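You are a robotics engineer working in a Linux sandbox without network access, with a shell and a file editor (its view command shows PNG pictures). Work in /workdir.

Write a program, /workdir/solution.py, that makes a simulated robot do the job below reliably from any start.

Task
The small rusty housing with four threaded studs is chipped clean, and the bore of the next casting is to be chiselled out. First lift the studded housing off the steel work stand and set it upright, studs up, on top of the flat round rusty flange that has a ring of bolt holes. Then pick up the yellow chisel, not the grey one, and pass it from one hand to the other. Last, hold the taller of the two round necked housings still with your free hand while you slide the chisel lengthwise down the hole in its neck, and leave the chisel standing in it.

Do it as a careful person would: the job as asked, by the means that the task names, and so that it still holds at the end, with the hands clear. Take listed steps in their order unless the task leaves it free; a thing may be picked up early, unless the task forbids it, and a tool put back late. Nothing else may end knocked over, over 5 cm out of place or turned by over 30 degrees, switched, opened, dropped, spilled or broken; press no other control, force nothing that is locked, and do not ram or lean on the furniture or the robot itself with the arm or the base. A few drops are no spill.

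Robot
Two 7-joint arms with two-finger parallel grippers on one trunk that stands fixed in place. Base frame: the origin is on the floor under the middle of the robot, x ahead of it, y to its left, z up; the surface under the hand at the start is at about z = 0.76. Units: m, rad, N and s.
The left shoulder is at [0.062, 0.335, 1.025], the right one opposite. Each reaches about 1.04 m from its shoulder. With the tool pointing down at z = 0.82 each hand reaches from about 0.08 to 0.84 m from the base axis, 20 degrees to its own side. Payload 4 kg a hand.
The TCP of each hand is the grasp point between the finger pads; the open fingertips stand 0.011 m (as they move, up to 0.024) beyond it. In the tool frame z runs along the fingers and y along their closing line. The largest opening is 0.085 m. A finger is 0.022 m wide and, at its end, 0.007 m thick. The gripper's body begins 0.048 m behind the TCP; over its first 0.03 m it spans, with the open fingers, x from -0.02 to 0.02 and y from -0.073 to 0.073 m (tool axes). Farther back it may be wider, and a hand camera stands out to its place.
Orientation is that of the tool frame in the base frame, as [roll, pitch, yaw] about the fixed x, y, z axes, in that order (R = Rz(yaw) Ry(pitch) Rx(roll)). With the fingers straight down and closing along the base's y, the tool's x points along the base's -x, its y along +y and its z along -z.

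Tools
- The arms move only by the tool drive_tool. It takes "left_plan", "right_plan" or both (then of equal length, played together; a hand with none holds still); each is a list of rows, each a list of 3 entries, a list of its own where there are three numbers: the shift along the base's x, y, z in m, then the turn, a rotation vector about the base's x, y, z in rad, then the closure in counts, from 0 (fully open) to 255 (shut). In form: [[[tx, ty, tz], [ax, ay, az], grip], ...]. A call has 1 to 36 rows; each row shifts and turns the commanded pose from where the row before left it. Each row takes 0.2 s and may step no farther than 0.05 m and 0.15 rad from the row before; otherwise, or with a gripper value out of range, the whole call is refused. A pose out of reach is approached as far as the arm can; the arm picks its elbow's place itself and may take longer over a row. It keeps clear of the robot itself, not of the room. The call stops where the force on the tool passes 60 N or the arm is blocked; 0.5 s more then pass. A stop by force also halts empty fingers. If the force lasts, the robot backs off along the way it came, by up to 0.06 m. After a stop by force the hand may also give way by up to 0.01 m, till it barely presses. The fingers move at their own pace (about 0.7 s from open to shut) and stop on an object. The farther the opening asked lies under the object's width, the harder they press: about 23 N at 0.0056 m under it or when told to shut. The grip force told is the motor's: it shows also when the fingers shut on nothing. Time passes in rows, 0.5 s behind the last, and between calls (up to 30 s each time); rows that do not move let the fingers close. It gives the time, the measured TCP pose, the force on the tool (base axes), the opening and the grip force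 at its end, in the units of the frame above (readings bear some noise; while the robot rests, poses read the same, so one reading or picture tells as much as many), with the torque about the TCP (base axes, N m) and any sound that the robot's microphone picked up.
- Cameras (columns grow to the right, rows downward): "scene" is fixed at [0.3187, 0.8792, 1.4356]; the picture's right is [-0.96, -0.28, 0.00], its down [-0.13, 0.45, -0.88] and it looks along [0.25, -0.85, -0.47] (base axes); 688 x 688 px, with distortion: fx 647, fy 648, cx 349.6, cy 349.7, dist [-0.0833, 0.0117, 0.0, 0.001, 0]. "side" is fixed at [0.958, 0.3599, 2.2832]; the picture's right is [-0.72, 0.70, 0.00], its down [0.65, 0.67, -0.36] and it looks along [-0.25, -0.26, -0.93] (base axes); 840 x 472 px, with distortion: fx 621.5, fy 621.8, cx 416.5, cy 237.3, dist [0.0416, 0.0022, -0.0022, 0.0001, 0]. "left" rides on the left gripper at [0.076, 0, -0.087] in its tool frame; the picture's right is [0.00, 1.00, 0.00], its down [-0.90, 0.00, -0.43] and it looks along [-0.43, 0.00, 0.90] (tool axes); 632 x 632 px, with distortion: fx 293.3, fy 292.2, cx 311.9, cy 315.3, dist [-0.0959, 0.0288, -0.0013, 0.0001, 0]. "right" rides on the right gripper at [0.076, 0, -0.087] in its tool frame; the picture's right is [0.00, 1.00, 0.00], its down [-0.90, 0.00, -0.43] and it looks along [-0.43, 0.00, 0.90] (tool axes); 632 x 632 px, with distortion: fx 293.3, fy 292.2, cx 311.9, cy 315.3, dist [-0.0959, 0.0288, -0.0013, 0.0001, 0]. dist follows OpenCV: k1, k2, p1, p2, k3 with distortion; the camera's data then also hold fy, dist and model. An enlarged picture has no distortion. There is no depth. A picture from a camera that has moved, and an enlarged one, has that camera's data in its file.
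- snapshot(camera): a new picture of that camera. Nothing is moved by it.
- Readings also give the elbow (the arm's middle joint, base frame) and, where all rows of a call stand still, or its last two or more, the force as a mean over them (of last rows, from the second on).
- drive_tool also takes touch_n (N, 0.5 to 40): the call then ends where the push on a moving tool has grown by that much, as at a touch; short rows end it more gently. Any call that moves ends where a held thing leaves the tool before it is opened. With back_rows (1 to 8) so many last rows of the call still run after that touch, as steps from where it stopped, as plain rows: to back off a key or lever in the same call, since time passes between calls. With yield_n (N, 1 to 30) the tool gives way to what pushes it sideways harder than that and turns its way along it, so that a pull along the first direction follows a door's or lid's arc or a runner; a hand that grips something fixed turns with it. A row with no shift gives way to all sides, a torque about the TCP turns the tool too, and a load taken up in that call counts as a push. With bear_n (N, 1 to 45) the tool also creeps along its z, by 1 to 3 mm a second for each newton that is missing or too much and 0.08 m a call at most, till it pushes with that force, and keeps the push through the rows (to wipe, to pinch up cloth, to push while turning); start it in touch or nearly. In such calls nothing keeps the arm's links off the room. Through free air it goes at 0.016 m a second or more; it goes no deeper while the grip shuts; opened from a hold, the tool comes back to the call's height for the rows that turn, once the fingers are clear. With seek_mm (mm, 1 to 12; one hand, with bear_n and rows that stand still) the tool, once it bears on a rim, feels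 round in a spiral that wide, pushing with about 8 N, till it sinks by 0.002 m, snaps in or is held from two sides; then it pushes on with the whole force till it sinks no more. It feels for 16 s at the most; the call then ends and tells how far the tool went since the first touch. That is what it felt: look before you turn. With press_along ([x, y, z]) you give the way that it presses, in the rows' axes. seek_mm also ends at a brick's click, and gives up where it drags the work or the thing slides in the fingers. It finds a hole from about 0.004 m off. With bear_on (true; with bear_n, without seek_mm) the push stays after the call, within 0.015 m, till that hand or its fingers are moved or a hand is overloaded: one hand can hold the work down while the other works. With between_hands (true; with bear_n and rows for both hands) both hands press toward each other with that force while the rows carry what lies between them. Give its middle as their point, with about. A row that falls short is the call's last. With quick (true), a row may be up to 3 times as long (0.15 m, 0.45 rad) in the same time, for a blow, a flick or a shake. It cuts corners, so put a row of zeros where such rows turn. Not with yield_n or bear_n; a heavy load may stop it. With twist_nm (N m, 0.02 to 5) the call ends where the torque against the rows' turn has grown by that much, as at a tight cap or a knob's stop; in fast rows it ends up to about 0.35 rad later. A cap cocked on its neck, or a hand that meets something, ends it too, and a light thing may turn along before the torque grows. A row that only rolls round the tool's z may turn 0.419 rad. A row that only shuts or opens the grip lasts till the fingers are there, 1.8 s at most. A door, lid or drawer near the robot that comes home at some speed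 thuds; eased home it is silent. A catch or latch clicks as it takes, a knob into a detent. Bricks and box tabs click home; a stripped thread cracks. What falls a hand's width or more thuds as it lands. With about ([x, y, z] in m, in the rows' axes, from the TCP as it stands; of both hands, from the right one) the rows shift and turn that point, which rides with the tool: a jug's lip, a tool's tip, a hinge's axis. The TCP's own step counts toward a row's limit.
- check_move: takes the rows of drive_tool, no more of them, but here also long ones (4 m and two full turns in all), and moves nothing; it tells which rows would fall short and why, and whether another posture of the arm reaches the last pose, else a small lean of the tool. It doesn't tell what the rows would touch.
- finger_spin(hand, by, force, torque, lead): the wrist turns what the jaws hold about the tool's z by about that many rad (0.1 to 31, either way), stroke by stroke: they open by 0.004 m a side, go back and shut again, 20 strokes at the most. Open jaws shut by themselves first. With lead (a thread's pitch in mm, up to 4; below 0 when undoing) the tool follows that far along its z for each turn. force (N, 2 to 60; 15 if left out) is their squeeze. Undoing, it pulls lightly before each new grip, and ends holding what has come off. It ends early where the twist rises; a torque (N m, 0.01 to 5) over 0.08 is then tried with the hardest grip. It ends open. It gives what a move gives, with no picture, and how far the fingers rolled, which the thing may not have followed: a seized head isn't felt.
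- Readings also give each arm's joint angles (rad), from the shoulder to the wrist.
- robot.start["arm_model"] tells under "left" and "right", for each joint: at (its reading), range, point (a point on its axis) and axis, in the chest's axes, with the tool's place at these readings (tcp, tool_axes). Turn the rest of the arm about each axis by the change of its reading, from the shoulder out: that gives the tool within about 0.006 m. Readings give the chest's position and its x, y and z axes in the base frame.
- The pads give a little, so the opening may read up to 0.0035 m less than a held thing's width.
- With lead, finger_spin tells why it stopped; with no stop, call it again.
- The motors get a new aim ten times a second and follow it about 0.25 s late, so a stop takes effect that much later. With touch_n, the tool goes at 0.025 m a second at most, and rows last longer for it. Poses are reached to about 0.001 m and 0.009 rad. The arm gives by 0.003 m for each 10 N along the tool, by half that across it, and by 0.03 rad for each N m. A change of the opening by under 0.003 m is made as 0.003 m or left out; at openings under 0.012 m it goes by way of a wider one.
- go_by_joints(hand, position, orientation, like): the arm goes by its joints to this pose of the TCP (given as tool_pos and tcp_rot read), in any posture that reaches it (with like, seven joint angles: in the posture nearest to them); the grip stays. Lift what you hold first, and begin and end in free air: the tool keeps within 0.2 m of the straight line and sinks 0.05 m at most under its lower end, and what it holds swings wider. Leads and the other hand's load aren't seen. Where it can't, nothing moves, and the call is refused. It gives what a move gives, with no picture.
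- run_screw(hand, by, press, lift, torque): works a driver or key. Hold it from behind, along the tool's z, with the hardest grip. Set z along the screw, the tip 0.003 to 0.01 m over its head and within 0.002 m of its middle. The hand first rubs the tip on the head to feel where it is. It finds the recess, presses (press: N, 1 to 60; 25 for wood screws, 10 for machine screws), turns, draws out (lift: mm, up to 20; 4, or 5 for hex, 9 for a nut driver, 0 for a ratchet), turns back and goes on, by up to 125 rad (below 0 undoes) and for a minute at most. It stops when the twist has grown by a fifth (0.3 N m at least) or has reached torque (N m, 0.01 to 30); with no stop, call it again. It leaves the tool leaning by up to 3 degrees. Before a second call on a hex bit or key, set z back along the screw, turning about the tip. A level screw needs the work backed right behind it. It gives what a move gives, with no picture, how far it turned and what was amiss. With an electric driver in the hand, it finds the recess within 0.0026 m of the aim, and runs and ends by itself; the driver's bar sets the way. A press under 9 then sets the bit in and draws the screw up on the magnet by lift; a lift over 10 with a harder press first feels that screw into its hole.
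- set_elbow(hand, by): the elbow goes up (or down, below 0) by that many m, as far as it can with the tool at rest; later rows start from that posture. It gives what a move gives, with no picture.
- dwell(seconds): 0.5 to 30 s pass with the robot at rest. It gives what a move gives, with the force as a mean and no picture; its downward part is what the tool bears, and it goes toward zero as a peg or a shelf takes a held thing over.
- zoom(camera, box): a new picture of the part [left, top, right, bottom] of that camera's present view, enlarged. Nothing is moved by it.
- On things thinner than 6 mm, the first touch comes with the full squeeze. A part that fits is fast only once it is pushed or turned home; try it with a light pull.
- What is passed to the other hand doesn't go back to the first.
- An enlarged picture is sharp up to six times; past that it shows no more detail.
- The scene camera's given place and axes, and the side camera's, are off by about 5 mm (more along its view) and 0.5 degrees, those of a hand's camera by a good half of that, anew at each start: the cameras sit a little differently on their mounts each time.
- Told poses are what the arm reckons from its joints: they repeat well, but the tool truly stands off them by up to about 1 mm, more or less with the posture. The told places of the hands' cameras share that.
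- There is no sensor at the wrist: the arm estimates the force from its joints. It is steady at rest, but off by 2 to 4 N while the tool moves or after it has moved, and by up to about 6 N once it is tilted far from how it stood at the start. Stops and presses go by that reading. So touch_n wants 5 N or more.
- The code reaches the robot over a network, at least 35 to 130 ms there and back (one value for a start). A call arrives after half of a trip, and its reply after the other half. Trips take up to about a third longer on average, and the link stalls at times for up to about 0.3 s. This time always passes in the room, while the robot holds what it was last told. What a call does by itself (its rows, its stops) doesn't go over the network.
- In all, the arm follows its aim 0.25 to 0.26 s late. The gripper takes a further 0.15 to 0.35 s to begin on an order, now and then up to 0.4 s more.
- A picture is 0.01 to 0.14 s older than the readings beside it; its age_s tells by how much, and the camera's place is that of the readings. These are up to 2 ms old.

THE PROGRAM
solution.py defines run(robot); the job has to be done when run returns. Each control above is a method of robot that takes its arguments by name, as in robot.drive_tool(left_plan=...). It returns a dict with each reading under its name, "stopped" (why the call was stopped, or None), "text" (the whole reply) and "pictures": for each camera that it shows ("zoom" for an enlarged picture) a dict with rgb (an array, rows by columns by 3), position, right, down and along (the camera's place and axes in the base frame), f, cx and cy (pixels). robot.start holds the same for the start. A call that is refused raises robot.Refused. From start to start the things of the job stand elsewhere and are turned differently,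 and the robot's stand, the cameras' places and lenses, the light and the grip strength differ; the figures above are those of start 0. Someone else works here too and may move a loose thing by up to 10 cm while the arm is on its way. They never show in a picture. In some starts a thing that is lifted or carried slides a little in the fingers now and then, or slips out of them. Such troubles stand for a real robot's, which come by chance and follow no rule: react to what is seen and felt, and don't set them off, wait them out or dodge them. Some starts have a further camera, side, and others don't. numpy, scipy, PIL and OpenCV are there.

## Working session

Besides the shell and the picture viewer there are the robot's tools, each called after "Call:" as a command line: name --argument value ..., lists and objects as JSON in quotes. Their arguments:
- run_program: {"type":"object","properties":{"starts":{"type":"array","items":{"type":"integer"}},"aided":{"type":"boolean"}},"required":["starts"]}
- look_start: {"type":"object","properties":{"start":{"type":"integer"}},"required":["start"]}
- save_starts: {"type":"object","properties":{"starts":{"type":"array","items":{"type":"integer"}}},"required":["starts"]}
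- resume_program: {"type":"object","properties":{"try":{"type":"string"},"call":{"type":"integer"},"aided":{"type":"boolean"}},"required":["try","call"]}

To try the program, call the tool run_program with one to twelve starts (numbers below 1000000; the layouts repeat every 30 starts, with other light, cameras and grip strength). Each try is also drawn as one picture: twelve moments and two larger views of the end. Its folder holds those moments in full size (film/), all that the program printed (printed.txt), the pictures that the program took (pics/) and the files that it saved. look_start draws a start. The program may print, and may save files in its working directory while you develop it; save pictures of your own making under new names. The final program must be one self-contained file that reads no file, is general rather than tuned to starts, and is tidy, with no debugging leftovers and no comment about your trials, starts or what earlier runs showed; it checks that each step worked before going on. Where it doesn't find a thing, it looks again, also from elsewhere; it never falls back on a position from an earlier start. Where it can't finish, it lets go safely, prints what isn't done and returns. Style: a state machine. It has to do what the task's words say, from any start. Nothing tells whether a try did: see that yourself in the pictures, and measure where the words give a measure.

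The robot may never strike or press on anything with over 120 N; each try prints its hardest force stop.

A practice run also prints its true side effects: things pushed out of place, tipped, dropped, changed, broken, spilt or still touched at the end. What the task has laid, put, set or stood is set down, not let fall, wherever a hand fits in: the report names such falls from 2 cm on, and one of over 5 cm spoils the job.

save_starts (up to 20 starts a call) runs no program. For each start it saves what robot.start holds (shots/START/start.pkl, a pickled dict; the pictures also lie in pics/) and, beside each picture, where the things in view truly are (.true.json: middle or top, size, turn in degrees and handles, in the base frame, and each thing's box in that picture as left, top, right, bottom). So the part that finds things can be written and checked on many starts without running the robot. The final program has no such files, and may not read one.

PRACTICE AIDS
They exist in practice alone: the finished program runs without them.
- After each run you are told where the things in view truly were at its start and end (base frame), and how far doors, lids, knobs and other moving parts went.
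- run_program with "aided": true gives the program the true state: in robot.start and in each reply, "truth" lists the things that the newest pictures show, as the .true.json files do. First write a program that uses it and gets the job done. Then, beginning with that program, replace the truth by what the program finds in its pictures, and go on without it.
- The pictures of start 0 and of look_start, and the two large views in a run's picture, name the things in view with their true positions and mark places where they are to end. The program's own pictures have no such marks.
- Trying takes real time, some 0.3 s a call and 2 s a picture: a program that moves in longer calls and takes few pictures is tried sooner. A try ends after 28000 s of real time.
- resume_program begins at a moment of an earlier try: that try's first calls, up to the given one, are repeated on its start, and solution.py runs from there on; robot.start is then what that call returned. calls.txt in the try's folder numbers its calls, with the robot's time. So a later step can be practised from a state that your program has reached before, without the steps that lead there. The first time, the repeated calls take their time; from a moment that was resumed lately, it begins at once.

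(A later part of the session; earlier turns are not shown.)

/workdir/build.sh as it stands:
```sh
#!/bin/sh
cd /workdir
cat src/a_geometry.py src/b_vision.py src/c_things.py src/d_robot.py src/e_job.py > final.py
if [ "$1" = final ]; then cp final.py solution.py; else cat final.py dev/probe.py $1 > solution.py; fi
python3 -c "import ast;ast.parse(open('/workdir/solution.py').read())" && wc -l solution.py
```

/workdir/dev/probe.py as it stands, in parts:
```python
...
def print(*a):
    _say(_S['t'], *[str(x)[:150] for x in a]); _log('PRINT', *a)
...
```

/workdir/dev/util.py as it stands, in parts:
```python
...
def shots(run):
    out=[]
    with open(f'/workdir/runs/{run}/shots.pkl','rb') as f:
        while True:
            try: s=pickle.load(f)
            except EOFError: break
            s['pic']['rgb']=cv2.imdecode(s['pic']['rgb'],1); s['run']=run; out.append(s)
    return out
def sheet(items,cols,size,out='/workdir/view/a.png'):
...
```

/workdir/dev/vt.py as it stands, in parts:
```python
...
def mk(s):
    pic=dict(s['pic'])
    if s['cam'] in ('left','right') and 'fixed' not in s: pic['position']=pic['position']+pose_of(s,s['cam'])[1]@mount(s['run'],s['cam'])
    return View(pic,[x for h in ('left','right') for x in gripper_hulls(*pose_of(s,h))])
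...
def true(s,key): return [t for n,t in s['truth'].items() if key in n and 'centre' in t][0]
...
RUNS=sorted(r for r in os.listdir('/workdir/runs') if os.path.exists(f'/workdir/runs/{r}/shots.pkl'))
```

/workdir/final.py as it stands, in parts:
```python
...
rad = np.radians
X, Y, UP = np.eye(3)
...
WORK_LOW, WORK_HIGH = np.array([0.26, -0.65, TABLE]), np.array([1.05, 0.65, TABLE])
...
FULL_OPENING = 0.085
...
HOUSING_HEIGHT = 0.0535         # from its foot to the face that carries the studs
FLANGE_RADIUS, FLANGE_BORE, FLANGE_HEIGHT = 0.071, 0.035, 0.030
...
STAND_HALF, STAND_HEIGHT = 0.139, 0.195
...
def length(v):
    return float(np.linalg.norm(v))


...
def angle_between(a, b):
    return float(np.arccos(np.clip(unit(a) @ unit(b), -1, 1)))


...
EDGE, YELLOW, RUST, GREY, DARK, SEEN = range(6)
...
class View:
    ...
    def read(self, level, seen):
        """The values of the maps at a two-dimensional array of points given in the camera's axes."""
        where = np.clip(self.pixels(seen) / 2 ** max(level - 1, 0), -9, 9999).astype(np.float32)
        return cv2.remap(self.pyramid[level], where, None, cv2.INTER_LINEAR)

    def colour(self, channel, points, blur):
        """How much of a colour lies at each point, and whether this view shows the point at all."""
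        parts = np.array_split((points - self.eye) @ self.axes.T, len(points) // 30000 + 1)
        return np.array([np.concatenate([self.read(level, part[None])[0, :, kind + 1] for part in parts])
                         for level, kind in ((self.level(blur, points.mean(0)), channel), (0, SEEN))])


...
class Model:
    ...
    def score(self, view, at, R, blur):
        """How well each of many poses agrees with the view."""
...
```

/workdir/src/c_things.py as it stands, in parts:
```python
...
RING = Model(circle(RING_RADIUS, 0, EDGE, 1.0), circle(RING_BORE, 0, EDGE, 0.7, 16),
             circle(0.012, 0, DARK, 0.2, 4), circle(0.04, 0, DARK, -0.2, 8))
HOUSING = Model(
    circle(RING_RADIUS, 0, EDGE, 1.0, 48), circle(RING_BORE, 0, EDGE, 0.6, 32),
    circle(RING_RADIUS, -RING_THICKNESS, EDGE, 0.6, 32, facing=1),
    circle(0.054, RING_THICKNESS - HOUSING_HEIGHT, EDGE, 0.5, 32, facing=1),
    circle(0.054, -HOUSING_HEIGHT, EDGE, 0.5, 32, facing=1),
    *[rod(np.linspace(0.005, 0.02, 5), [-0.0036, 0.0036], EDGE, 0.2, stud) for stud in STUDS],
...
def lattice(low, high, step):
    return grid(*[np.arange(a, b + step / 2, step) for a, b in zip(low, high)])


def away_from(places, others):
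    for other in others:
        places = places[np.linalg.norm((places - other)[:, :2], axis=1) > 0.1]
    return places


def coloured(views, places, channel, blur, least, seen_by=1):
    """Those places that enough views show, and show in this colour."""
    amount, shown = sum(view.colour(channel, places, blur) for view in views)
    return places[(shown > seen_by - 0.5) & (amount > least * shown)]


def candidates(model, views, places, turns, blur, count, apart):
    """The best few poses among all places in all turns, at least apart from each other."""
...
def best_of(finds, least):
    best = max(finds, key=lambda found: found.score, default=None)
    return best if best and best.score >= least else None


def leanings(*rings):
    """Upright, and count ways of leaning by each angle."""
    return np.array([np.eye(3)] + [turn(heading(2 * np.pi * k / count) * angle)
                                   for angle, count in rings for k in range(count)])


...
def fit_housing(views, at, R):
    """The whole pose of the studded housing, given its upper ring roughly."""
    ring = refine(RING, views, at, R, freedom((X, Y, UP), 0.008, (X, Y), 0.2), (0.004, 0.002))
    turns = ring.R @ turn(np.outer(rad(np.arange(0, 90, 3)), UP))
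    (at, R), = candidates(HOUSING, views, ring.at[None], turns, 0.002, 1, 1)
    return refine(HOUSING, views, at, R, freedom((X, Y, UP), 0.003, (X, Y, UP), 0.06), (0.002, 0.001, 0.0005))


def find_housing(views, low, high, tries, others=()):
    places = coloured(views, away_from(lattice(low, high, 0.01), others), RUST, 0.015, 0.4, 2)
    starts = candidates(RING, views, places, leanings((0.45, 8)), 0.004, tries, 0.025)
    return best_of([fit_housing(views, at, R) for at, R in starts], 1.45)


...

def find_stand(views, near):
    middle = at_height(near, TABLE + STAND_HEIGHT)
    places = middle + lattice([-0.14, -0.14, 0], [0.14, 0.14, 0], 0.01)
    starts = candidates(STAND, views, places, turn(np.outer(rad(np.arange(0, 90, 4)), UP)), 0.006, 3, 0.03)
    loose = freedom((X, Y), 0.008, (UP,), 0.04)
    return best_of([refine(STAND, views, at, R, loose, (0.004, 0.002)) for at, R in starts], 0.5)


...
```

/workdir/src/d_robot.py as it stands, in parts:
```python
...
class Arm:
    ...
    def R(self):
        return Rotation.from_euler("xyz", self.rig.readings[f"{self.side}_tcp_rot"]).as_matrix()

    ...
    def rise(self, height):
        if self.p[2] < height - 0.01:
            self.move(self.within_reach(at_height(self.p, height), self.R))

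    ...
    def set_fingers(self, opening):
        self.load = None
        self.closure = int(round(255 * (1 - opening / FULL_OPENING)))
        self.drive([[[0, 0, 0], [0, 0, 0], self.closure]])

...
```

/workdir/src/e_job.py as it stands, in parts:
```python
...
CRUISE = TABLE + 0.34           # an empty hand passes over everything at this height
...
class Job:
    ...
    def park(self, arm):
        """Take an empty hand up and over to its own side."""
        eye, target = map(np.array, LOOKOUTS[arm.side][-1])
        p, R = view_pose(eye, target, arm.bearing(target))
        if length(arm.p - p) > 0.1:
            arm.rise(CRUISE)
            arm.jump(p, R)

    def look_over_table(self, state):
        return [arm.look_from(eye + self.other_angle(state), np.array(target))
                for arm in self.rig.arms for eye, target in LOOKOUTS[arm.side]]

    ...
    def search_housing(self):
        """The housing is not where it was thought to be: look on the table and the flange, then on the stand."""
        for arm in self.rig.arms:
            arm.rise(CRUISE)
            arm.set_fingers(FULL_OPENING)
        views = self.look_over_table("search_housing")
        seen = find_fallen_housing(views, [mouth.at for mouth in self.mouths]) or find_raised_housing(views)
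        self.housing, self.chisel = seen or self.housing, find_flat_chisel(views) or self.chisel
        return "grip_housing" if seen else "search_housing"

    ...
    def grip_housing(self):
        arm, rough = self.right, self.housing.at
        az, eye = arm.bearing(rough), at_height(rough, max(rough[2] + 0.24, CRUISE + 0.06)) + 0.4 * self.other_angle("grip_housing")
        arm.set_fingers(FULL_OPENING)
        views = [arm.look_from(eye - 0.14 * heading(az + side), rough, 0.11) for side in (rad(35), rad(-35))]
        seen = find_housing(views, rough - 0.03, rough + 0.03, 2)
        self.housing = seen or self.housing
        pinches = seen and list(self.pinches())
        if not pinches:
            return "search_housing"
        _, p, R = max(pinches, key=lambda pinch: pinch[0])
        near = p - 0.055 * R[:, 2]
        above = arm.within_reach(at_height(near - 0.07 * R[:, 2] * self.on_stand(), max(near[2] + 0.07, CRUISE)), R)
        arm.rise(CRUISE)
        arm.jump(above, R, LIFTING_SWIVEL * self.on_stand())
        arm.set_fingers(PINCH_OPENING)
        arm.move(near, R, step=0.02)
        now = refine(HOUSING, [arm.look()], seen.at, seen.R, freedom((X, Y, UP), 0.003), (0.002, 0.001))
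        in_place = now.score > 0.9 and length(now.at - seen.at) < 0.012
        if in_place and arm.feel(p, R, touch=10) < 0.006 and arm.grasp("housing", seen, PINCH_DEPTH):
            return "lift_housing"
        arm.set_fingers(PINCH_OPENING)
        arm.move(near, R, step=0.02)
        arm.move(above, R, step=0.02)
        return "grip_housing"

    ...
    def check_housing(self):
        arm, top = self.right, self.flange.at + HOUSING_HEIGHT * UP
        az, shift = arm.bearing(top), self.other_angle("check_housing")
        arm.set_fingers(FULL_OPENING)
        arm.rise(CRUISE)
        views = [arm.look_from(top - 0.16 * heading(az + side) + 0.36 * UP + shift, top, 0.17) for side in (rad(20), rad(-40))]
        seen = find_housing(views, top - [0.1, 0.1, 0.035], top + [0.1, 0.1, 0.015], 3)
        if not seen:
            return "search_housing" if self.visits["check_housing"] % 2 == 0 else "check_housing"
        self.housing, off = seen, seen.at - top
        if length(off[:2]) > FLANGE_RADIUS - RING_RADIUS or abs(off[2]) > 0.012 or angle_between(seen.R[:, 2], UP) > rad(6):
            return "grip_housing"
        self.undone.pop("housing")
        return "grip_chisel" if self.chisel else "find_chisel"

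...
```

```bash
cd /workdir && cat /tmp/i.py; echo ------; cat dev/vt.py; echo ------; cat dev/probe.py; echo ------; cat dev/hdrop.py; echo -----; cat /tmp/v.py; cat lg; ls runs | tail -20
```

```text
exec(open('/workdir/dev/vt.py').read()); exec(open('/workdir/src/d_robot.py').read()+open('/workdir/src/e_job.py').read())
st=pickle.load(open('/workdir/shots/0/start.pkl','rb')); ch=Chain(st,'right')
for q0 in ([1.3,1.2,1.6,2.1,0.2,-1.2,0.2],[1.3,1.1,1.35,2.0,0.2,-1.2,0.3]):
  q=np.array(q0); p,R,_=ch.forward(q); hops=int(abs(q[2])/0.45)
  for sw in np.linspace(q[2],0,hops+1)[1:]:
    q2=q.copy(); q2[2]=sw; q2=ch.solve(p,R,q2); m=ch.forward((q+q2)/2); print(q2.round(2),'mid dev',(m[0]-p).round(3),np.degrees(length(turn_between(R,m[1]))).round(1)); q=q2
for run in [r for r in RUNS if r[:3]=='014']+['013_start17','013_start15']:
    S=shots(run); D=[s for s in S if s['tag']=='dropped'] or [s for s in S if s['tag']=='survey'][6:12]
    V=[mk(s) for s in D]; t=true(D[-1],'studded'); M=[np.array(true(D[-1],k)['centre']) for k in ('tall bearing',)]; M.append(M[0]+[-0.139,0.048,0])
    t0=time.process_time(); f=find_fallen_housing(V,M)
    C=[mk(s) for s in S if s['tag']=='close']; g=f and C and find_housing(C,f.at-.03,f.at+.03,2)
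    sh=lambda f: f and (f.at.round(3),f.R[:,2].round(2),round(f.score,2))
    print(run,t['centre'],t['tilt'],sh(f),'close',sh(g),round(time.process_time()-t0,1))
------
import sys; sys.path.insert(0,'/workdir/dev')
from util import shots, sheet, os, glob, pickle, json
import time
exec(open('/workdir/src/a_geometry.py').read()+open('/workdir/src/b_vision.py').read()+(open('/workdir/src/c_things.py').read() if os.path.exists('/workdir/src/c_things.py') else ''))
def pose_of(s,h):
    r=s['read']; return np.array(r[h+'_tool_pos']),Rotation.from_euler('xyz',r[h+'_tcp_rot']).as_matrix(),r[h+'_gripper_width']
_M={}
def mount(run,h):
    i=int(run.split('start')[1])
    if (i,h) not in _M:
        st=pickle.load(open(f'/workdir/shots/{i}/start.pkl','rb'))
        _M[i,h]=mount_error(st['pictures'][h],np.array(st[h+'_tool_pos']),Rotation.from_euler('xyz',st[h+'_tcp_rot']).as_matrix())
    return _M[i,h]
def mk(s):
    pic=dict(s['pic'])
    if s['cam'] in ('left','right') and 'fixed' not in s: pic['position']=pic['position']+pose_of(s,s['cam'])[1]@mount(s['run'],s['cam'])
    return View(pic,[x for h in ('left','right') for x in gripper_hulls(*pose_of(s,h))])
def pick(S,tag,cam=None,k=0):
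    L=[s for s in S if s['tag']==tag and (cam is None or s['cam']==cam)]; return L[k] if L else None
def true(s,key): return [t for n,t in s['truth'].items() if key in n and 'centre' in t][0]
COL=[(0,255,0),(255,0,255),(255,0,0),(0,255,255),(0,0,255)]
def draw(view,model,at,R,im=None,only=None):
    im=view.rgb.copy() if im is None else im
    F=(view.axes@R).T; seen=model.place@F+view.axes@(at-view.eye); side=np.cross(model.along@F,seen)
    shown=((model.facing@F)*seen).sum(-1)<=0
    seen=seen+side*(model.offset/np.linalg.norm(side,axis=1))[:,None]
    for uv,w,ok in zip(view.pixels(seen),model.weight,shown):
        c=int(np.abs(w).argmax())
        if ok and (only is None or c in only) and np.abs(uv).max()<5000: cv2.circle(im,tuple(int(round(x*16)) for x in uv),24,COL[c] if w[c]>0 or c==0 else (255,255,255),-1,cv2.LINE_AA,4)
    return im
def crop(view,im,P,r):
    seen=view.axes@(P-view.eye); u,v=view.pixels(seen); h=view.f*r/seen[2]
    return cv2.warpAffine(im,np.array([[250/h,0,250-u*250/h],[0,250/h,250-v*250/h]]),(500,500))
RUNS=sorted(r for r in os.listdir('/workdir/runs') if os.path.exists(f'/workdir/runs/{r}/shots.pkl'))
------


# ======== development instrumentation
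import pickle as _pickle, time as _time
_say = print
def _log(*a):
    with open('log.txt', 'a') as f: _say(*a, file=f)
def print(*a):
    _say(_S['t'], *[str(x)[:150] for x in a]); _log('PRINT', *a)
_S = dict(t=0.0, truth={}, state='', n=0, job=None)
np.set_printoptions(precision=3, suppress=True, linewidth=200)
def _true(key):
    L = [t for n, t in _S['truth'].items() if key in n and 'centre' in t]
    return f"{L[0]['centre']} y{L[0]['yaw']} t{L[0]['tilt']}" if L else ''
_call = Rig.call
def _logged_call(self, control, **kw):
    reply = None; _S['n'] += 1
    class Spy:
        Refused = self.robot.Refused
        def __getattr__(s, name):
            def f(**k):
                nonlocal reply
                reply = getattr(real, name)(**k); return reply
            return f
    real, self.robot = self.robot, Spy()
    try: return _call(self, control, **kw)
    finally:
        self.robot = real
        if reply is not None:
            L = self.readings; _S['t'] = L['time_s']
            for t in reply.get('truth') or []: _S['truth'][t['name']] = t
            h = kw.get('hand') or kw.get('camera') or ('left' if 'left_plan' in kw else 'right')
            if control in ('snapshot', 'zoom'):
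                pic = dict(next(iter(reply['pictures'].values()))); pic['rgb'] = cv2.imencode('.png', pic['rgb'])[1]
                arm = [a for a in self.arms if a.side == h][0]; pic['position'] = pic['position'] + arm.R @ arm.camera_error
                with open('shots.pkl', 'ab') as f:
                    _pickle.dump(dict(tag=_S['state'], cam=h, pic=pic, fixed=True, call=_S['n'], truth=dict(_S['truth']), read={k: v for k, v in L.items() if k not in ('pictures', 'text', 'truth', 'arm_model')}), f)
                _log(f"#{_S['n']} {L['time_s']:.1f} {control} {h}")
            else:
                extra = 'OUT-OF-REACH' if 'out of reach' in reply['text'] else ''
                extra += ' HEARD ' + reply['text'].split('heard')[1][:20] if 'heard' in reply['text'] else ''
                rows = kw.get(h + '_plan'); what = control[:5] + (f"[{len(rows)}]" if rows else '') + (' touch' if 'touch_n' in kw else '')
                _log(f"#{_S['n']} {L['time_s']:.1f} {what} {h} {np.round(L[h + '_tool_pos'], 3).tolist()} F{L[h + '_force']} w{L[h + '_gripper_width']} q{np.round(L[h + '_joint angles'], 1).tolist()} e{np.round(L[h + '_elbow'], 2).tolist()} {extra} {(reply['stopped'] or '')[:75]}")
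                if 'OUT' in extra and control != 'set_elbow': _say(L['time_s'], 'OUT OF REACH', _S['state'])
Rig.call = _logged_call
def _show(f):
    if f is None: return 'None'
    if isinstance(f, list): return ' ; '.join(_show(x) for x in f)
    if isinstance(f, Found): return f"{f.at} z{f.R[:, 2].round(2)} s{f.score:.2f}"
    return str(f)
def _wrap(name, key):
    g = globals()[name]
    def w(*a, **k):
        t = _time.process_time(); r = g(*a, **k); _log(f"   {name} -> {_show(r)} | true {_true(key)} ({_time.process_time() - t:.1f}s)"); return r
    globals()[name] = w
for _n, _k in dict(find_housing='studded', find_stand='stand', find_flange='flange', find_mouths='tall bearing', find_loose_chisel='yellow', find_flat_chisel='yellow', find_propped_chisel='yellow', refind_chisel='yellow', chisel_still_there='yellow', mount_error='none').items(): _wrap(_n, _k)
def _wrap_method(name):
    g = getattr(Job, name); static = isinstance(Job.__dict__[name], staticmethod)
    def w(self, *a, **k):
        _S['job'] = self
        if name in _STATES: _S['state'] = name; _log('==', name); _S['path'].append(name)
        r = g(*a, **k) if static else g(self, *a, **k)
        if name not in _STATES: _log(f"   {name} -> {r} held {[(a.held()[0], a.held()[1][:, 2].round(2), 'in tool', a.load.at, a.load.R[:, 2].round(2)) for a in self.rig.arms if a.load]} | true {_true('studded' if 'housing' in name else 'yellow')}")
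        return r
    setattr(Job, name, w)
_S['path'] = []
_STATES = 'survey search_housing grip_housing lift_housing set_housing check_housing find_chisel grip_chisel move_chisel_clear raise_chisel pass_chisel hold_casting insert_chisel let_go check_chisel retake_chisel recover give_up'.split()
for _n in _STATES + ['sight_chisel', 'chisel_stands_in_bore', 'chisel_beside_mouth']: _wrap_method(_n)
_refine = refine
def refine(model, *a):
    r = _refine(model, *a)
    if model is HOUSING and sys._getframe(1).f_code.co_name in ('sight_housing', 'grip_housing'): _log('   refine housing', _show(r))
    return r
import sys
_run = run
def run(robot):
    try: _run(robot)
    finally:
        rep = {k: v for k, v in Counter(_S['path']).items() if v > 1}
        if rep: _say('repeats', rep)
------
# practice only: let the housing go part way along the carry, then take the survey's pictures
def _set(self):
    arm = self.right
    seed = int(abs(self.chisel.at[0] * 1e4 + self.chisel.at[1] * 1e3)); rng = np.random.default_rng(seed)
    az = self.setting_direction(); p, R = self.setting_pose(az); tipped = aim(az, rad(14), -np.pi / 2)
    goal = arm.within_reach(p - 0.07 * heading(az) + 0.15 * UP - 0.03 * R[:, 0], tipped)
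    f = rng.uniform(0, 1)
    arm.move(arm.p + f * (goal - arm.p), turn(f * turn_between(arm.R, tipped)) @ arm.R, 0.03, 0.08)
    _say('drop at', round(f, 2), arm.p, 'q', np.round(self.rig.readings['right_joint angles'], 1))
    arm.set_fingers(0.03); self.rig.call('dwell', seconds=3.0)
    _S['state'] = 'dropped'
    self.withdraw(arm); arm.set_fingers(FULL_OPENING)
    self.look_over_table('survey')
    _say('housing', _true('studded'))
    t = [t for n, t in _S['truth'].items() if 'studded' in n and 'centre' in t][0]; c = np.array(t['centre'])
    _S['state'] = 'close'
    az = arm.bearing(c)
    for side in (35, -35): arm.look_from(c - 0.14 * heading(az + rad(side)) + 0.3 * UP, c, 0.11)
    return 'done'
Job.set_housing = _set
-----
exec(open('/workdir/dev/vt.py').read())
items=[]
for a in sys.argv[1:]:
    if 'start' in a: S=shots(a); run=a; continue
    for s in S:
        if s['call']==int(a): items.append((f"{run[4:]} {s['tag']} {s['cam']} #{s['call']}",mk(s).rgb))
sheet(items,int(os.environ.get('C',3)),int(os.environ.get('Z',480)))
#!/bin/sh
# lg RUN FROMPATTERN [N]  : compact log from the first line that matches
awk -v p="$2" 'f||$0~p{f=1;print}' /workdir/runs/$1/log.txt | sed -E 's/ e\[[^]]*\]//; s/array//g; s/stopped in row ([0-9]+) \([a-z]+ hand\): the force on the tool.*/TOUCH\1/; s/\([0-9.]+s\)$//; s/, /,/g' | { if [ -z "$Q" ]; then sed -E 's/ q\[[^]]*\]//'; else cat; fi; } | grep -v 'snapshot\|zoom' | head -${3:-60} | cut -c1-230
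011_start6
012_start0
012_start10
012_start13
012_start15
012_start18
013_start15
013_start17
013_start19
013_start21
013_start22
013_start23
014_start17
014_start18
014_start24
014_start25
014_start26
014_start27
014_start28
014_start29
```

```bash
cd /workdir && cat > /tmp/j.py <<'E'
exec(open('/workdir/dev/vt.py').read())
items=[]
for run in [r for r in RUNS if r[:3]=='014']:
    S=shots(run); C=[s for s in S if s['tag']=='close']
    if not C: continue
    t=true(C[-1],'studded'); print(run,t['centre'],t['tilt'])
    items.append((run,mk(C[0]).rgb))
sheet(items,4,380)
E
python3 /tmp/j.py
```

```text
014_start17 [0.52, -0.104, 0.797] 0
014_start18 [0.804, -0.119, 0.813] 93
014_start24 [0.569, 0.949, 0.813] 93
014_start25 [0.512, 0.058, 0.797] 0
014_start26 [0.571, -0.012, 0.807] 12
014_start27 [0.335, -0.106, 0.797] 0
014_start28 [0.508, -0.024, 0.797] 0
014_start29 [0.711, -0.023, 0.798] 2
```

View /workdir/view/a.png

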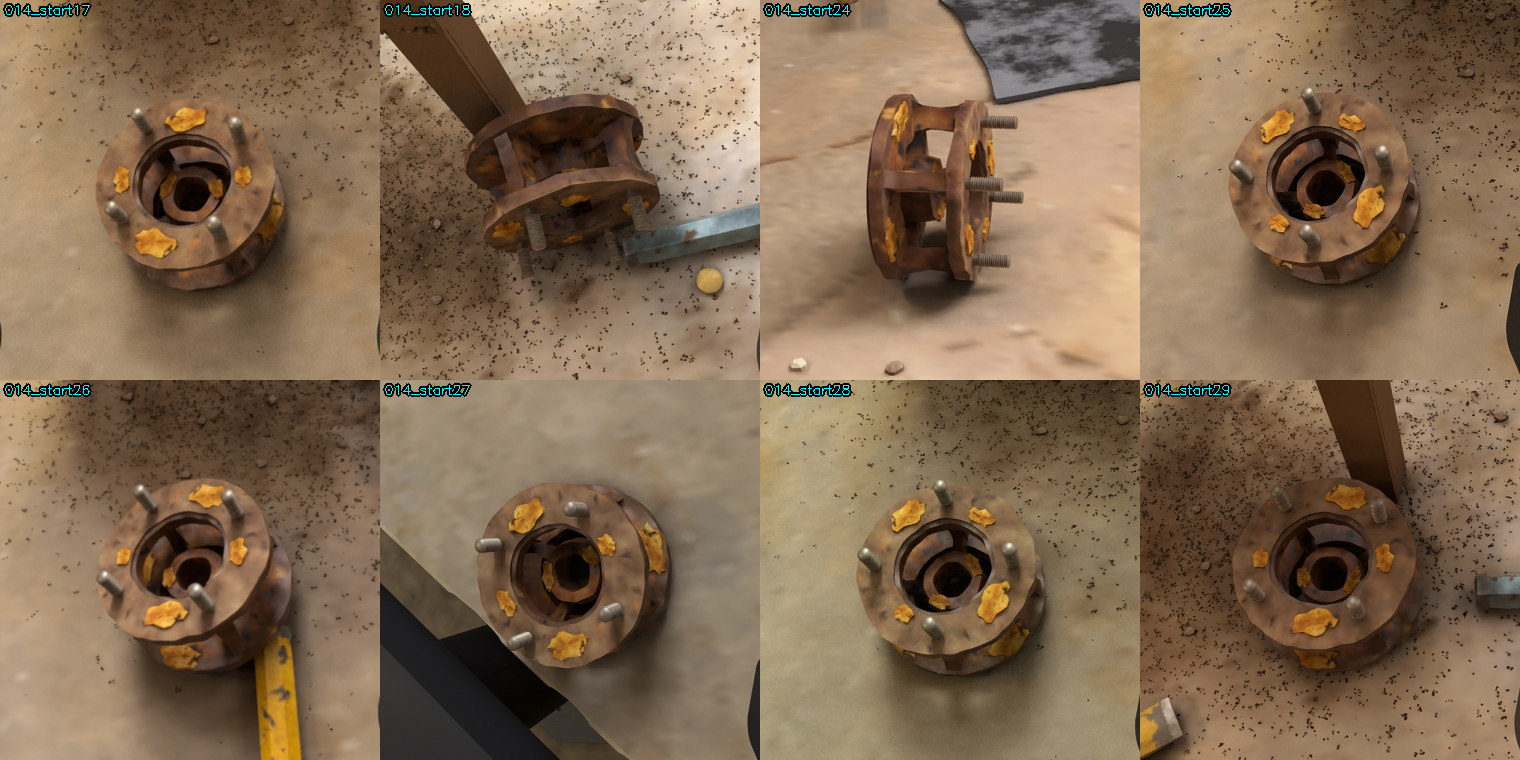

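```bash
cd /workdir && cat > /tmp/k.py <<'E'
exec(open('/workdir/dev/vt.py').read())
sh=lambda f: f and (f.at.round(3).tolist(),f.R[:,2].round(2).tolist(),round(f.score,2))
for run in [r for r in RUNS if r[:3]=='014']:
    S=shots(run)
    for tag in ('dropped','close'):
        C=[s for s in S if s['tag']==tag]
        t=true(C[-1],'studded')
        if t['tilt']>30: continue
        V=[mk(s) for s in C]
        top=np.array(t['centre'])+[0,0,0.0165]
        am,shown=sum(v.colour(RUST,top[None]+lattice([-.01,-.01,0],[.01,.01,0],.01),0.015) for v in V)
        f=fit_housing(V,top,np.eye(3))
        per=[round(float(HOUSING.score(v,f.at[None],f.R[None],0.0005)[0]),2) for v in V]
        print(run,tag,top.round(3),'rust',(am/shown).round(2).min(),(am/shown).round(2).max(),'shown',shown.round(1).max(),sh(f),per)
E
python3 /tmp/k.py
```

```text
014_start17 dropped [ 0.52  -0.104  0.814] rust 0.52 0.63 shown 6.0 ([0.522, -0.102, 0.814], [-0.01, 0.02, 1.0], 1.7) [0.05, 0.2, 0.21, 1.55, 1.82, 1.59]
014_start17 close [ 0.52  -0.104  0.814] rust 0.86 0.89 shown 2.0 ([0.519, -0.104, 0.815], [0.0, 0.01, 1.0], 1.34) [1.39, 1.29]
014_start25 dropped [0.512 0.058 0.814] rust 0.37 0.4 shown 5.0 ([0.513, 0.06, 0.818], [-0.0, -0.01, 1.0], 1.89) [0.24, 0.19, 0.4, 0.32, 1.71, 2.07]
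014_start25 close [0.512 0.058 0.814] rust 0.87 0.92 shown 2.0 ([0.512, 0.059, 0.814], [0.01, -0.01, 1.0], 1.29) [1.34, 1.24]
014_start26 dropped [ 0.571 -0.012  0.824] rust 0.47 0.52 shown 5.0 ([0.574, -0.005, 0.825], [-0.01, 0.19, 0.98], 1.8) [0.09, 0.28, 0.36, 1.27, 1.84, 1.76]
014_start26 close [ 0.571 -0.012  0.824] rust 0.79 0.91 shown 2.0 ([0.57, -0.008, 0.823], [-0.0, 0.18, 0.98], 1.55) [1.66, 1.44]
014_start27 dropped [ 0.335 -0.106  0.814] rust 0.74 1.25 shown 2.0 ([0.335, -0.104, 0.817], [0.01, 0.03, 1.0], 1.84) [0.0, 1.17, 0.12, 0.0, 2.51, 0.32]
014_start27 close [ 0.335 -0.106  0.814] rust 0.75 0.83 shown 2.0 ([0.334, -0.106, 0.814], [0.02, 0.01, 1.0], 1.65) [1.78, 1.52]
014_start28 dropped [ 0.508 -0.024  0.814] rust 0.46 0.56 shown 5.0 ([0.506, -0.024, 0.814], [0.01, 0.02, 1.0], 1.9) [-0.0, 0.4, 0.43, 1.68, 1.47, 2.11]
014_start28 close [ 0.508 -0.024  0.814] rust 0.68 0.77 shown 2.0 ([0.508, -0.024, 0.811], [0.02, -0.01, 1.0], 1.31) [1.36, 1.26]
014_start29 dropped [ 0.709 -0.022  0.814] rust 0.69 0.74 shown 6.0 ([0.71, -0.024, 0.819], [0.03, -0.01, 1.0], 1.3) [-0.0, 0.31, 0.61, 1.27, 1.34, 1.17]
014_start29 close [ 0.711 -0.023  0.814] rust 0.81 0.87 shown 2.0 ([0.71, -0.023, 0.818], [0.02, -0.02, 1.0], 1.09) [1.1, 1.08]
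```

```bash
cd /workdir && python3 - <<'E'
import re
s=open('src/c_things.py').read()
old=s[s.index('def find_housing('):s.index('def find_stand(')]
new='''def find_housing(views, low, high, tries, least, others=()):
    """The studded housing, studs up, with its upper face in a box."""
    places = coloured(views, away_from(lattice(low, high, 0.01), others), RUST, 0.015, 0.25, 2)
    fits = [fit_housing(views, at, R) for at, R in candidates(RING, views, places, leanings((0.45, 8)), 0.004, tries, 0.025)]
    return best_of([fit for fit in fits if length(fit.at - np.clip(fit.at, low, high)) < 0.015
                    and angle_between(fit.R[:, 2], UP) < rad(40)], least)


def find_raised_housing(views):
    return find_housing(views, WORK_LOW + (STAND_HEIGHT + 0.03) * UP, WORK_HIGH + (STAND_HEIGHT + 0.17) * UP, 8, 1.45)


def find_fallen_housing(views, others):
    low, high = WORK_LOW + HOUSING_HEIGHT * UP, WORK_HIGH + (HOUSING_HEIGHT + FLANGE_HEIGHT) * UP
    return find_housing(views, low, high, 10, 1.2, others)


'''
s=s.replace(old,new); open('src/c_things.py','w').write(s)
s=open('src/e_job.py').read()
s=s.replace("seen = find_housing(views, rough - 0.03, rough + 0.03, 2)","seen = find_housing(views, rough - 0.03, rough + 0.03, 2, 1.0)")
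s=s.replace("top + [0.1, 0.1, 0.015], 3)","top + [0.1, 0.1, 0.015], 3, 1.3)")
s=s.replace("""        for arm in self.rig.arms:
            arm.rise(CRUISE)
            arm.set_fingers(FULL_OPENING)
        views = self.look_over_table("search_housing")""","""        self.park(self.right)
        self.right.set_fingers(FULL_OPENING)
        views = self.look_over_table("search_housing")""")
open('src/e_job.py','w').write(s)
E
cat > /tmp/i.py <<'E'
exec(open('/workdir/dev/vt.py').read())
sh=lambda f: f and (f.at.round(3).tolist(),f.R[:,2].round(2).tolist(),round(f.score,2))
for run in [r for r in RUNS if r[:3] in('014','013')]:
    S=shots(run); D=[s for s in S if s['tag']=='dropped'] or [s for s in S if s['tag']=='survey'][:6]
    V=[mk(s) for s in D]; t=true(D[-1],'studded'); M=[np.array(true(D[-1],k)['centre']) for k in ('tall bearing',)]; M.append(M[0]+[-0.139,0.048,0])
    t0=time.process_time()
    low, high = WORK_LOW + HOUSING_HEIGHT * UP, WORK_HIGH + (HOUSING_HEIGHT + FLANGE_HEIGHT) * UP
    f=find_housing(V,low,high,10,0.0,M)
    r=find_housing(V,WORK_LOW + (STAND_HEIGHT + 0.03) * UP, WORK_HIGH + (STAND_HEIGHT + 0.17) * UP, 8, 0.0)
    C=[mk(s) for s in S if s['tag']=='close']; g=f and C and find_housing(C,f.at-.03,f.at+.03,2,0.0)
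    print(run,t['centre'],t['tilt'],'low',sh(f),'raised',sh(r),'close',sh(g),round(time.process_time()-t0,1),flush=True)
E
python3 /tmp/i.py
```

```text
013_start15 [0.873, 0.103, 1.022] 25 low ([0.696, -0.344, 0.801], [-0.36, 0.03, 0.93], 0.91) raised ([0.875, 0.103, 1.039], [0.41, 0.14, 0.9], 2.32) close [] 25.7
013_start17 [0.872, 0.003, 1.022] 25 low ([0.84, 0.191, 0.836], [0.62, 0.16, 0.77], 0.97) raised ([0.877, 0.004, 1.04], [0.39, 0.1, 0.92], 2.41) close [] 25.8
013_start19 [0.873, 0.053, 1.022] 25 low ([0.844, 0.178, 0.853], [0.6, 0.18, 0.78], 1.05) raised ([0.878, 0.055, 1.036], [0.41, 0.12, 0.9], 2.35) close [] 19.5
013_start21 [0.873, 0.053, 1.022] 25 low ([1.005, 0.188, 0.851], [0.09, -0.08, 0.99], 0.9) raised ([0.88, 0.054, 1.038], [0.4, 0.11, 0.91], 2.53) close [] 17.7
013_start22 [0.872, 0.053, 1.022] 25 low ([0.843, 0.171, 0.854], [0.62, 0.17, 0.77], 0.98) raised ([0.884, 0.056, 1.035], [0.39, 0.11, 0.91], 2.45) close [] 18.9
013_start23 [0.872, 0.003, 1.022] 25 low ([1.052, -0.103, 0.83], [0.07, 0.13, 0.99], 0.87) raised ([0.877, 0.004, 1.036], [0.41, 0.11, 0.91], 2.36) close [] 26.6
014_start17 [0.52, -0.104, 0.797] 0 low ([0.522, -0.102, 0.814], [-0.01, 0.01, 1.0], 1.7) raised ([0.811, -0.084, 0.994], [0.17, -0.6, 0.78], 0.71) close ([0.519, -0.104, 0.815], [0.01, 0.01, 1.0], 1.34) 27.4
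014_start18 [0.804, -0.119, 0.813] 93 low ([0.806, -0.121, 0.825], [-0.59, -0.0, 0.81], 1.24) raised None close ([0.841, -0.135, 0.85], [0.26, 0.21, 0.94], 0.66) 20.3
014_start24 [0.569, 0.949, 0.813] 93 low None raised ([0.962, 0.124, 0.998], [0.58, 0.16, 0.8], 1.49) close None 22.9
014_start25 [0.512, 0.058, 0.797] 0 low ([0.513, 0.06, 0.818], [-0.0, -0.01, 1.0], 1.89) raised ([0.965, 0.136, 0.994], [0.58, 0.15, 0.8], 1.56) close ([0.512, 0.059, 0.814], [0.01, -0.01, 1.0], 1.29) 25.7
014_start26 [0.571, -0.012, 0.807] 12 low ([0.574, -0.005, 0.825], [-0.01, 0.19, 0.98], 1.8) raised ([0.832, 0.034, 0.983], [-0.36, 0.01, 0.93], 0.84) close ([0.57, -0.008, 0.823], [-0.0, 0.18, 0.98], 1.55) 22.1
014_start27 [0.335, -0.106, 0.797] 0 low ([0.335, -0.104, 0.817], [0.01, 0.03, 1.0], 1.84) raised ([0.957, 0.136, 0.997], [0.58, 0.14, 0.8], 1.54) close ([0.334, -0.105, 0.81], [0.01, -0.04, 1.0], 1.66) 22.1
014_start28 [0.508, -0.024, 0.797] 0 low ([0.506, -0.024, 0.814], [0.01, 0.02, 1.0], 1.9) raised ([0.809, -0.016, 0.976], [-0.49, 0.11, 0.87], 0.65) close ([0.508, -0.024, 0.811], [0.02, -0.0, 1.0], 1.31) 20.9
014_start29 [0.709, -0.022, 0.798] 2 low ([0.712, -0.021, 0.813], [0.02, 0.01, 1.0], 1.57) raised ([0.683, -0.01, 1.054], [0.17, 0.05, 0.98], 1.93) close ([0.71, -0.023, 0.818], [0.02, -0.01, 1.0], 1.09) 30.4
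```

```bash
cd /workdir && sed -i 's/RUST, 0.015, 0.25, 2)/RUST, 0.015, 0.35, 2)/; s/UP) < rad(40)\], least)/UP) < rad(35)], least)/; s/(STAND_HEIGHT + 0.17) \* UP, 8, 1.45)/(STAND_HEIGHT + 0.17) * UP, 8, 1.6)/' src/c_things.py && ./build.sh && grep -h 'find_housing' runs/01[23]_*/log.txt | grep -o 's[0-9.]* |' | sort | uniq -c | head -5
```

```text
1414 solution.py
      1 s1.52 |
      1 s1.54 |
      1 s1.65 |
      1 s1.78 |
      2 s1.79 |
```

Call:
run_program --starts '[17,22,27,18,15,0]' --aided true

```text
start 17: the program ran to its end; ended at 211 s after 92 calls; force stops 0; side effects: none; picture: runs/015_start17/film.png
truly, at the start (base frame, m): studded suction housing middle [0.872, 0.003, 1.022], turned -87.0 degrees; adapter flange middle [0.693, -0.461, 0.775], turned -82.0 degrees; yellow cold chisel middle [0.505, -0.431, 0.771], turned 66.0 degrees; tall bearing housing middle [0.744, 0.313, 0.819], turned -65.0 degrees; tall housing bush top [0.744, 0.313, 0.76], turned -90.0 degrees
truly, at the end (base frame, m): studded suction housing middle [0.694, -0.46, 0.827], turned -166.0 degrees; adapter flange middle [0.693, -0.461, 0.775], turned -82.0 degrees; yellow cold chisel middle [0.737, 0.307, 0.858], turned 42.0 degrees; tall bearing housing middle [0.742, 0.312, 0.819], turned -65.0 degrees; scale flake middle [0.806, 0.132, 0.967], turned -70.0 degrees; short bearing housing middle [0.605, 0.361, 0.794], turned -43.0 degrees; scale flake middle [0.848, 0.138, 0.967], turned 20.0 degrees; steel work stand middle [0.87, 0.042, 0.892], turned -75.0 degrees; rust flake middle [0.551, 0.619, 0.762], turned 103.0 degrees; rust flake middle [1.013, 0.264, 0.762], turned 87.0 degrees
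truly, parts that move: lattice gate turns from 32 (shut) to -35 (open) degrees: 0 at the start, 0 to 0 on the way, 0 at the end; slatted gate leaf turns from 0 (shut) to 170 (open) degrees: 0 at the start, 0 to 0 on the way, 0 at the end
210.4 The job is done.

start 22: the program ran to its end; ended at 239 s after 108 calls; force stops 0; side effects: none; picture: runs/015_start22/film.png
truly, at the start (base frame, m): studded suction housing middle [0.872, 0.053, 1.022], turned -87.0 degrees; adapter flange middle [0.693, -0.411, 0.775], turned -82.0 degrees; yellow cold chisel middle [0.456, -0.136, 0.771], turned 48.0 degrees; tall bearing housing middle [0.744, 0.364, 0.819], turned -65.0 degrees; tall housing bush top [0.744, 0.364, 0.76], turned -90.0 degrees; lattice gate middle [0.477, -0.636, 1.183], turned to 0.0 degrees (shut 32.0, open -35.0)
truly, at the end (base frame, m): studded suction housing middle [0.699, -0.412, 0.827], turned -125.0 degrees; adapter flange middle [0.693, -0.411, 0.775], turned -82.0 degrees; yellow cold chisel middle [0.738, 0.357, 0.858], turned 44.0 degrees; tall bearing housing middle [0.743, 0.362, 0.819], turned -66.0 degrees; scale flake middle [0.806, 0.182, 0.967], turned -70.0 degrees; scale flake middle [0.848, 0.188, 0.967], turned 20.0 degrees; short bearing housing middle [0.605, 0.411, 0.794], turned -43.0 degrees; steel work stand middle [0.87, 0.092, 0.892], turned -75.0 degrees; rust flake middle [0.551, 0.669, 0.762], turned 103.0 degrees; rust flake middle [0.737, 0.739, 0.762], turned -163.0 degrees; rust flake middle [1.013, 0.314, 0.762], turned 87.0 degrees
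truly, parts that move: lattice gate turns from 32 (shut) to -35 (open) degrees: 0 at the start, 0 to 0 on the way, 0 at the end; slatted gate leaf turns from 0 (shut) to 170 (open) degrees: 0 at the start, 0 to 0 on the way, 0 at the end
239.2 The job is done.
repeats {'grip_chisel': 2}

start 27: the program ran to its end; ended at 248 s after 108 calls; force stops 0; side effects: none; picture: runs/015_start27/film.png
truly, at the start (base frame, m): studded suction housing middle [0.872, 0.103, 1.022], turned -87.0 degrees; adapter flange middle [0.693, -0.361, 0.775], turned -82.0 degrees; yellow cold chisel middle [0.506, -0.208, 0.771], turned 85.0 degrees; tall bearing housing middle [0.744, 0.414, 0.819], turned -65.0 degrees; tall housing bush top [0.744, 0.414, 0.76], turned -90.0 degrees
truly, at the end (base frame, m): studded suction housing middle [0.69, -0.359, 0.827], turned -170.0 degrees; adapter flange middle [0.693, -0.361, 0.775], turned -82.0 degrees; yellow cold chisel middle [0.739, 0.407, 0.858], turned 48.0 degrees; tall bearing housing middle [0.742, 0.413, 0.819], turned -68.0 degrees; scale flake middle [0.806, 0.232, 0.967], turned -70.0 degrees; scale flake middle [0.848, 0.238, 0.967], turned 20.0 degrees; short bearing housing middle [0.605, 0.461, 0.794], turned -43.0 degrees; steel work stand middle [0.87, 0.142, 0.892], turned -75.0 degrees; rust flake middle [0.551, 0.719, 0.762], turned 103.0 degrees; rust flake middle [1.013, 0.364, 0.762], turned 87.0 degrees
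truly, parts that move: lattice gate turns from 32 (shut) to -35 (open) degrees: 0 at the start, 0 to 0 on the way, 0 at the end; slatted gate leaf turns from 0 (shut) to 170 (open) degrees: 0 at the start, 0 to 0 on the way, 0 at the end
247.6 The job is done.
repeats {'grip_chisel': 2}

start 18: the program ran to its end; ended at 203 s after 92 calls; force stops 0; side effects: none; picture: runs/015_start18/film.png
truly, at the start (base frame, m): studded suction housing middle [0.923, 0.053, 1.022], turned -87.0 degrees; adapter flange middle [0.743, -0.411, 0.775], turned -82.0 degrees; yellow cold chisel middle [0.596, -0.052, 0.771], turned 141.0 degrees; tall bearing housing middle [0.794, 0.363, 0.819], turned -65.0 degrees; tall housing bush top [0.794, 0.363, 0.76], turned -90.0 degrees
truly, at the end (base frame, m): studded suction housing middle [0.742, -0.409, 0.827], turned -151.0 degrees; adapter flange middle [0.743, -0.411, 0.775], turned -82.0 degrees; yellow cold chisel middle [0.787, 0.358, 0.857], turned 40.0 degrees; tall bearing housing middle [0.792, 0.363, 0.819], turned -65.0 degrees; scale flake middle [0.856, 0.182, 0.967], turned -70.0 degrees; short bearing housing middle [0.655, 0.411, 0.794], turned -43.0 degrees; scale flake middle [0.898, 0.188, 0.967], turned 20.0 degrees; steel work stand middle [0.92, 0.092, 0.892], turned -75.0 degrees; rust flake middle [0.601, 0.669, 0.762], turned 103.0 degrees; rust flake middle [1.063, 0.314, 0.762], turned 87.0 degrees
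truly, parts that move: lattice gate turns from 32 (shut) to -35 (open) degrees: 0 at the start, 0 to 0 on the way, 0 at the end; slatted gate leaf turns from 0 (shut) to 170 (open) degrees: 0 at the start, 0 to 0 on the way, 0 at the end
202.7 The job is done.

start 15: the program ran to its end; ended at 244 s after 113 calls; force stops 0; side effects: none; picture: runs/015_start15/film.png
truly, at the start (base frame, m): studded suction housing middle [0.873, 0.103, 1.022], turned -87.0 degrees; adapter flange middle [0.693, -0.361, 0.775], turned -82.0 degrees; yellow cold chisel middle [0.634, -0.106, 0.771], turned -72.0 degrees; tall bearing housing middle [0.744, 0.413, 0.819], turned -65.0 degrees; tall housing bush top [0.744, 0.413, 0.76], turned -90.0 degrees
truly, at the end (base frame, m): studded suction housing middle [0.695, -0.362, 0.827], turned -132.0 degrees; adapter flange middle [0.693, -0.361, 0.775], turned -82.0 degrees; yellow cold chisel middle [0.736, 0.411, 0.857], turned 2.0 degrees; tall bearing housing middle [0.741, 0.413, 0.819], turned -69.0 degrees; tall housing bush top [0.741, 0.413, 0.76], turned -94.0 degrees; scale flake middle [0.806, 0.232, 0.967], turned -70.0 degrees; scale flake middle [0.848, 0.238, 0.967], turned 20.0 degrees; short bearing housing middle [0.605, 0.461, 0.794], turned -43.0 degrees; steel work stand middle [0.87, 0.142, 0.892], turned -75.0 degrees; rust flake middle [0.551, 0.719, 0.762], turned 103.0 degrees; rust flake middle [1.013, 0.364, 0.762], turned 87.0 degrees
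truly, parts that move: lattice gate turns from 32 (shut) to -35 (open) degrees: 0 at the start, 0 to 0 on the way, 0 at the end; slatted gate leaf turns from 0 (shut) to 170 (open) degrees: 0 at the start, 0 to 0 on the way, 0 at the end
142.2 raise_chisel: the chisel slipped out of the right hand
244.0 The job is done.
repeats {'grip_chisel': 2, 'raise_chisel': 2}

start 0: the program ran to its end; ended at 205 s after 92 calls; force stops 0; side effects: none; picture: runs/015_start0/film.png
truly, at the start (base frame, m): studded suction housing middle [0.873, 0.053, 1.022], turned -87.0 degrees; adapter flange middle [0.693, -0.411, 0.775], turned -82.0 degrees; yellow cold chisel middle [0.443, -0.293, 0.771], turned -104.0 degrees; tall bearing housing middle [0.744, 0.363, 0.819], turned -65.0 degrees; tall housing bush top [0.744, 0.363, 0.76], turned -90.0 degrees
truly, at the end (base frame, m): studded suction housing middle [0.693, -0.41, 0.827], turned -161.0 degrees; adapter flange middle [0.693, -0.411, 0.775], turned -82.0 degrees; yellow cold chisel middle [0.739, 0.357, 0.858], turned 46.0 degrees; tall bearing housing middle [0.743, 0.363, 0.819], turned -65.0 degrees; tall housing bush top [0.743, 0.363, 0.76], turned -90.0 degrees; scale flake middle [0.806, 0.182, 0.967], turned -70.0 degrees; short bearing housing middle [0.605, 0.411, 0.794], turned -43.0 degrees; scale flake middle [0.848, 0.188, 0.967], turned 20.0 degrees; steel work stand middle [0.87, 0.092, 0.892], turned -75.0 degrees; rust flake middle [0.551, 0.669, 0.762], turned 103.0 degrees; rust flake middle [1.013, 0.314, 0.762], turned 87.0 degrees
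truly, parts that move: lattice gate turns from 32 (shut) to -35 (open) degrees: 0 at the start, 0 to 0 on the way, 0 at the end; slatted gate leaf turns from 0 (shut) to 170 (open) degrees: 0 at the start, 0 to 0 on the way, 0 at the end
204.2 The job is done.
```

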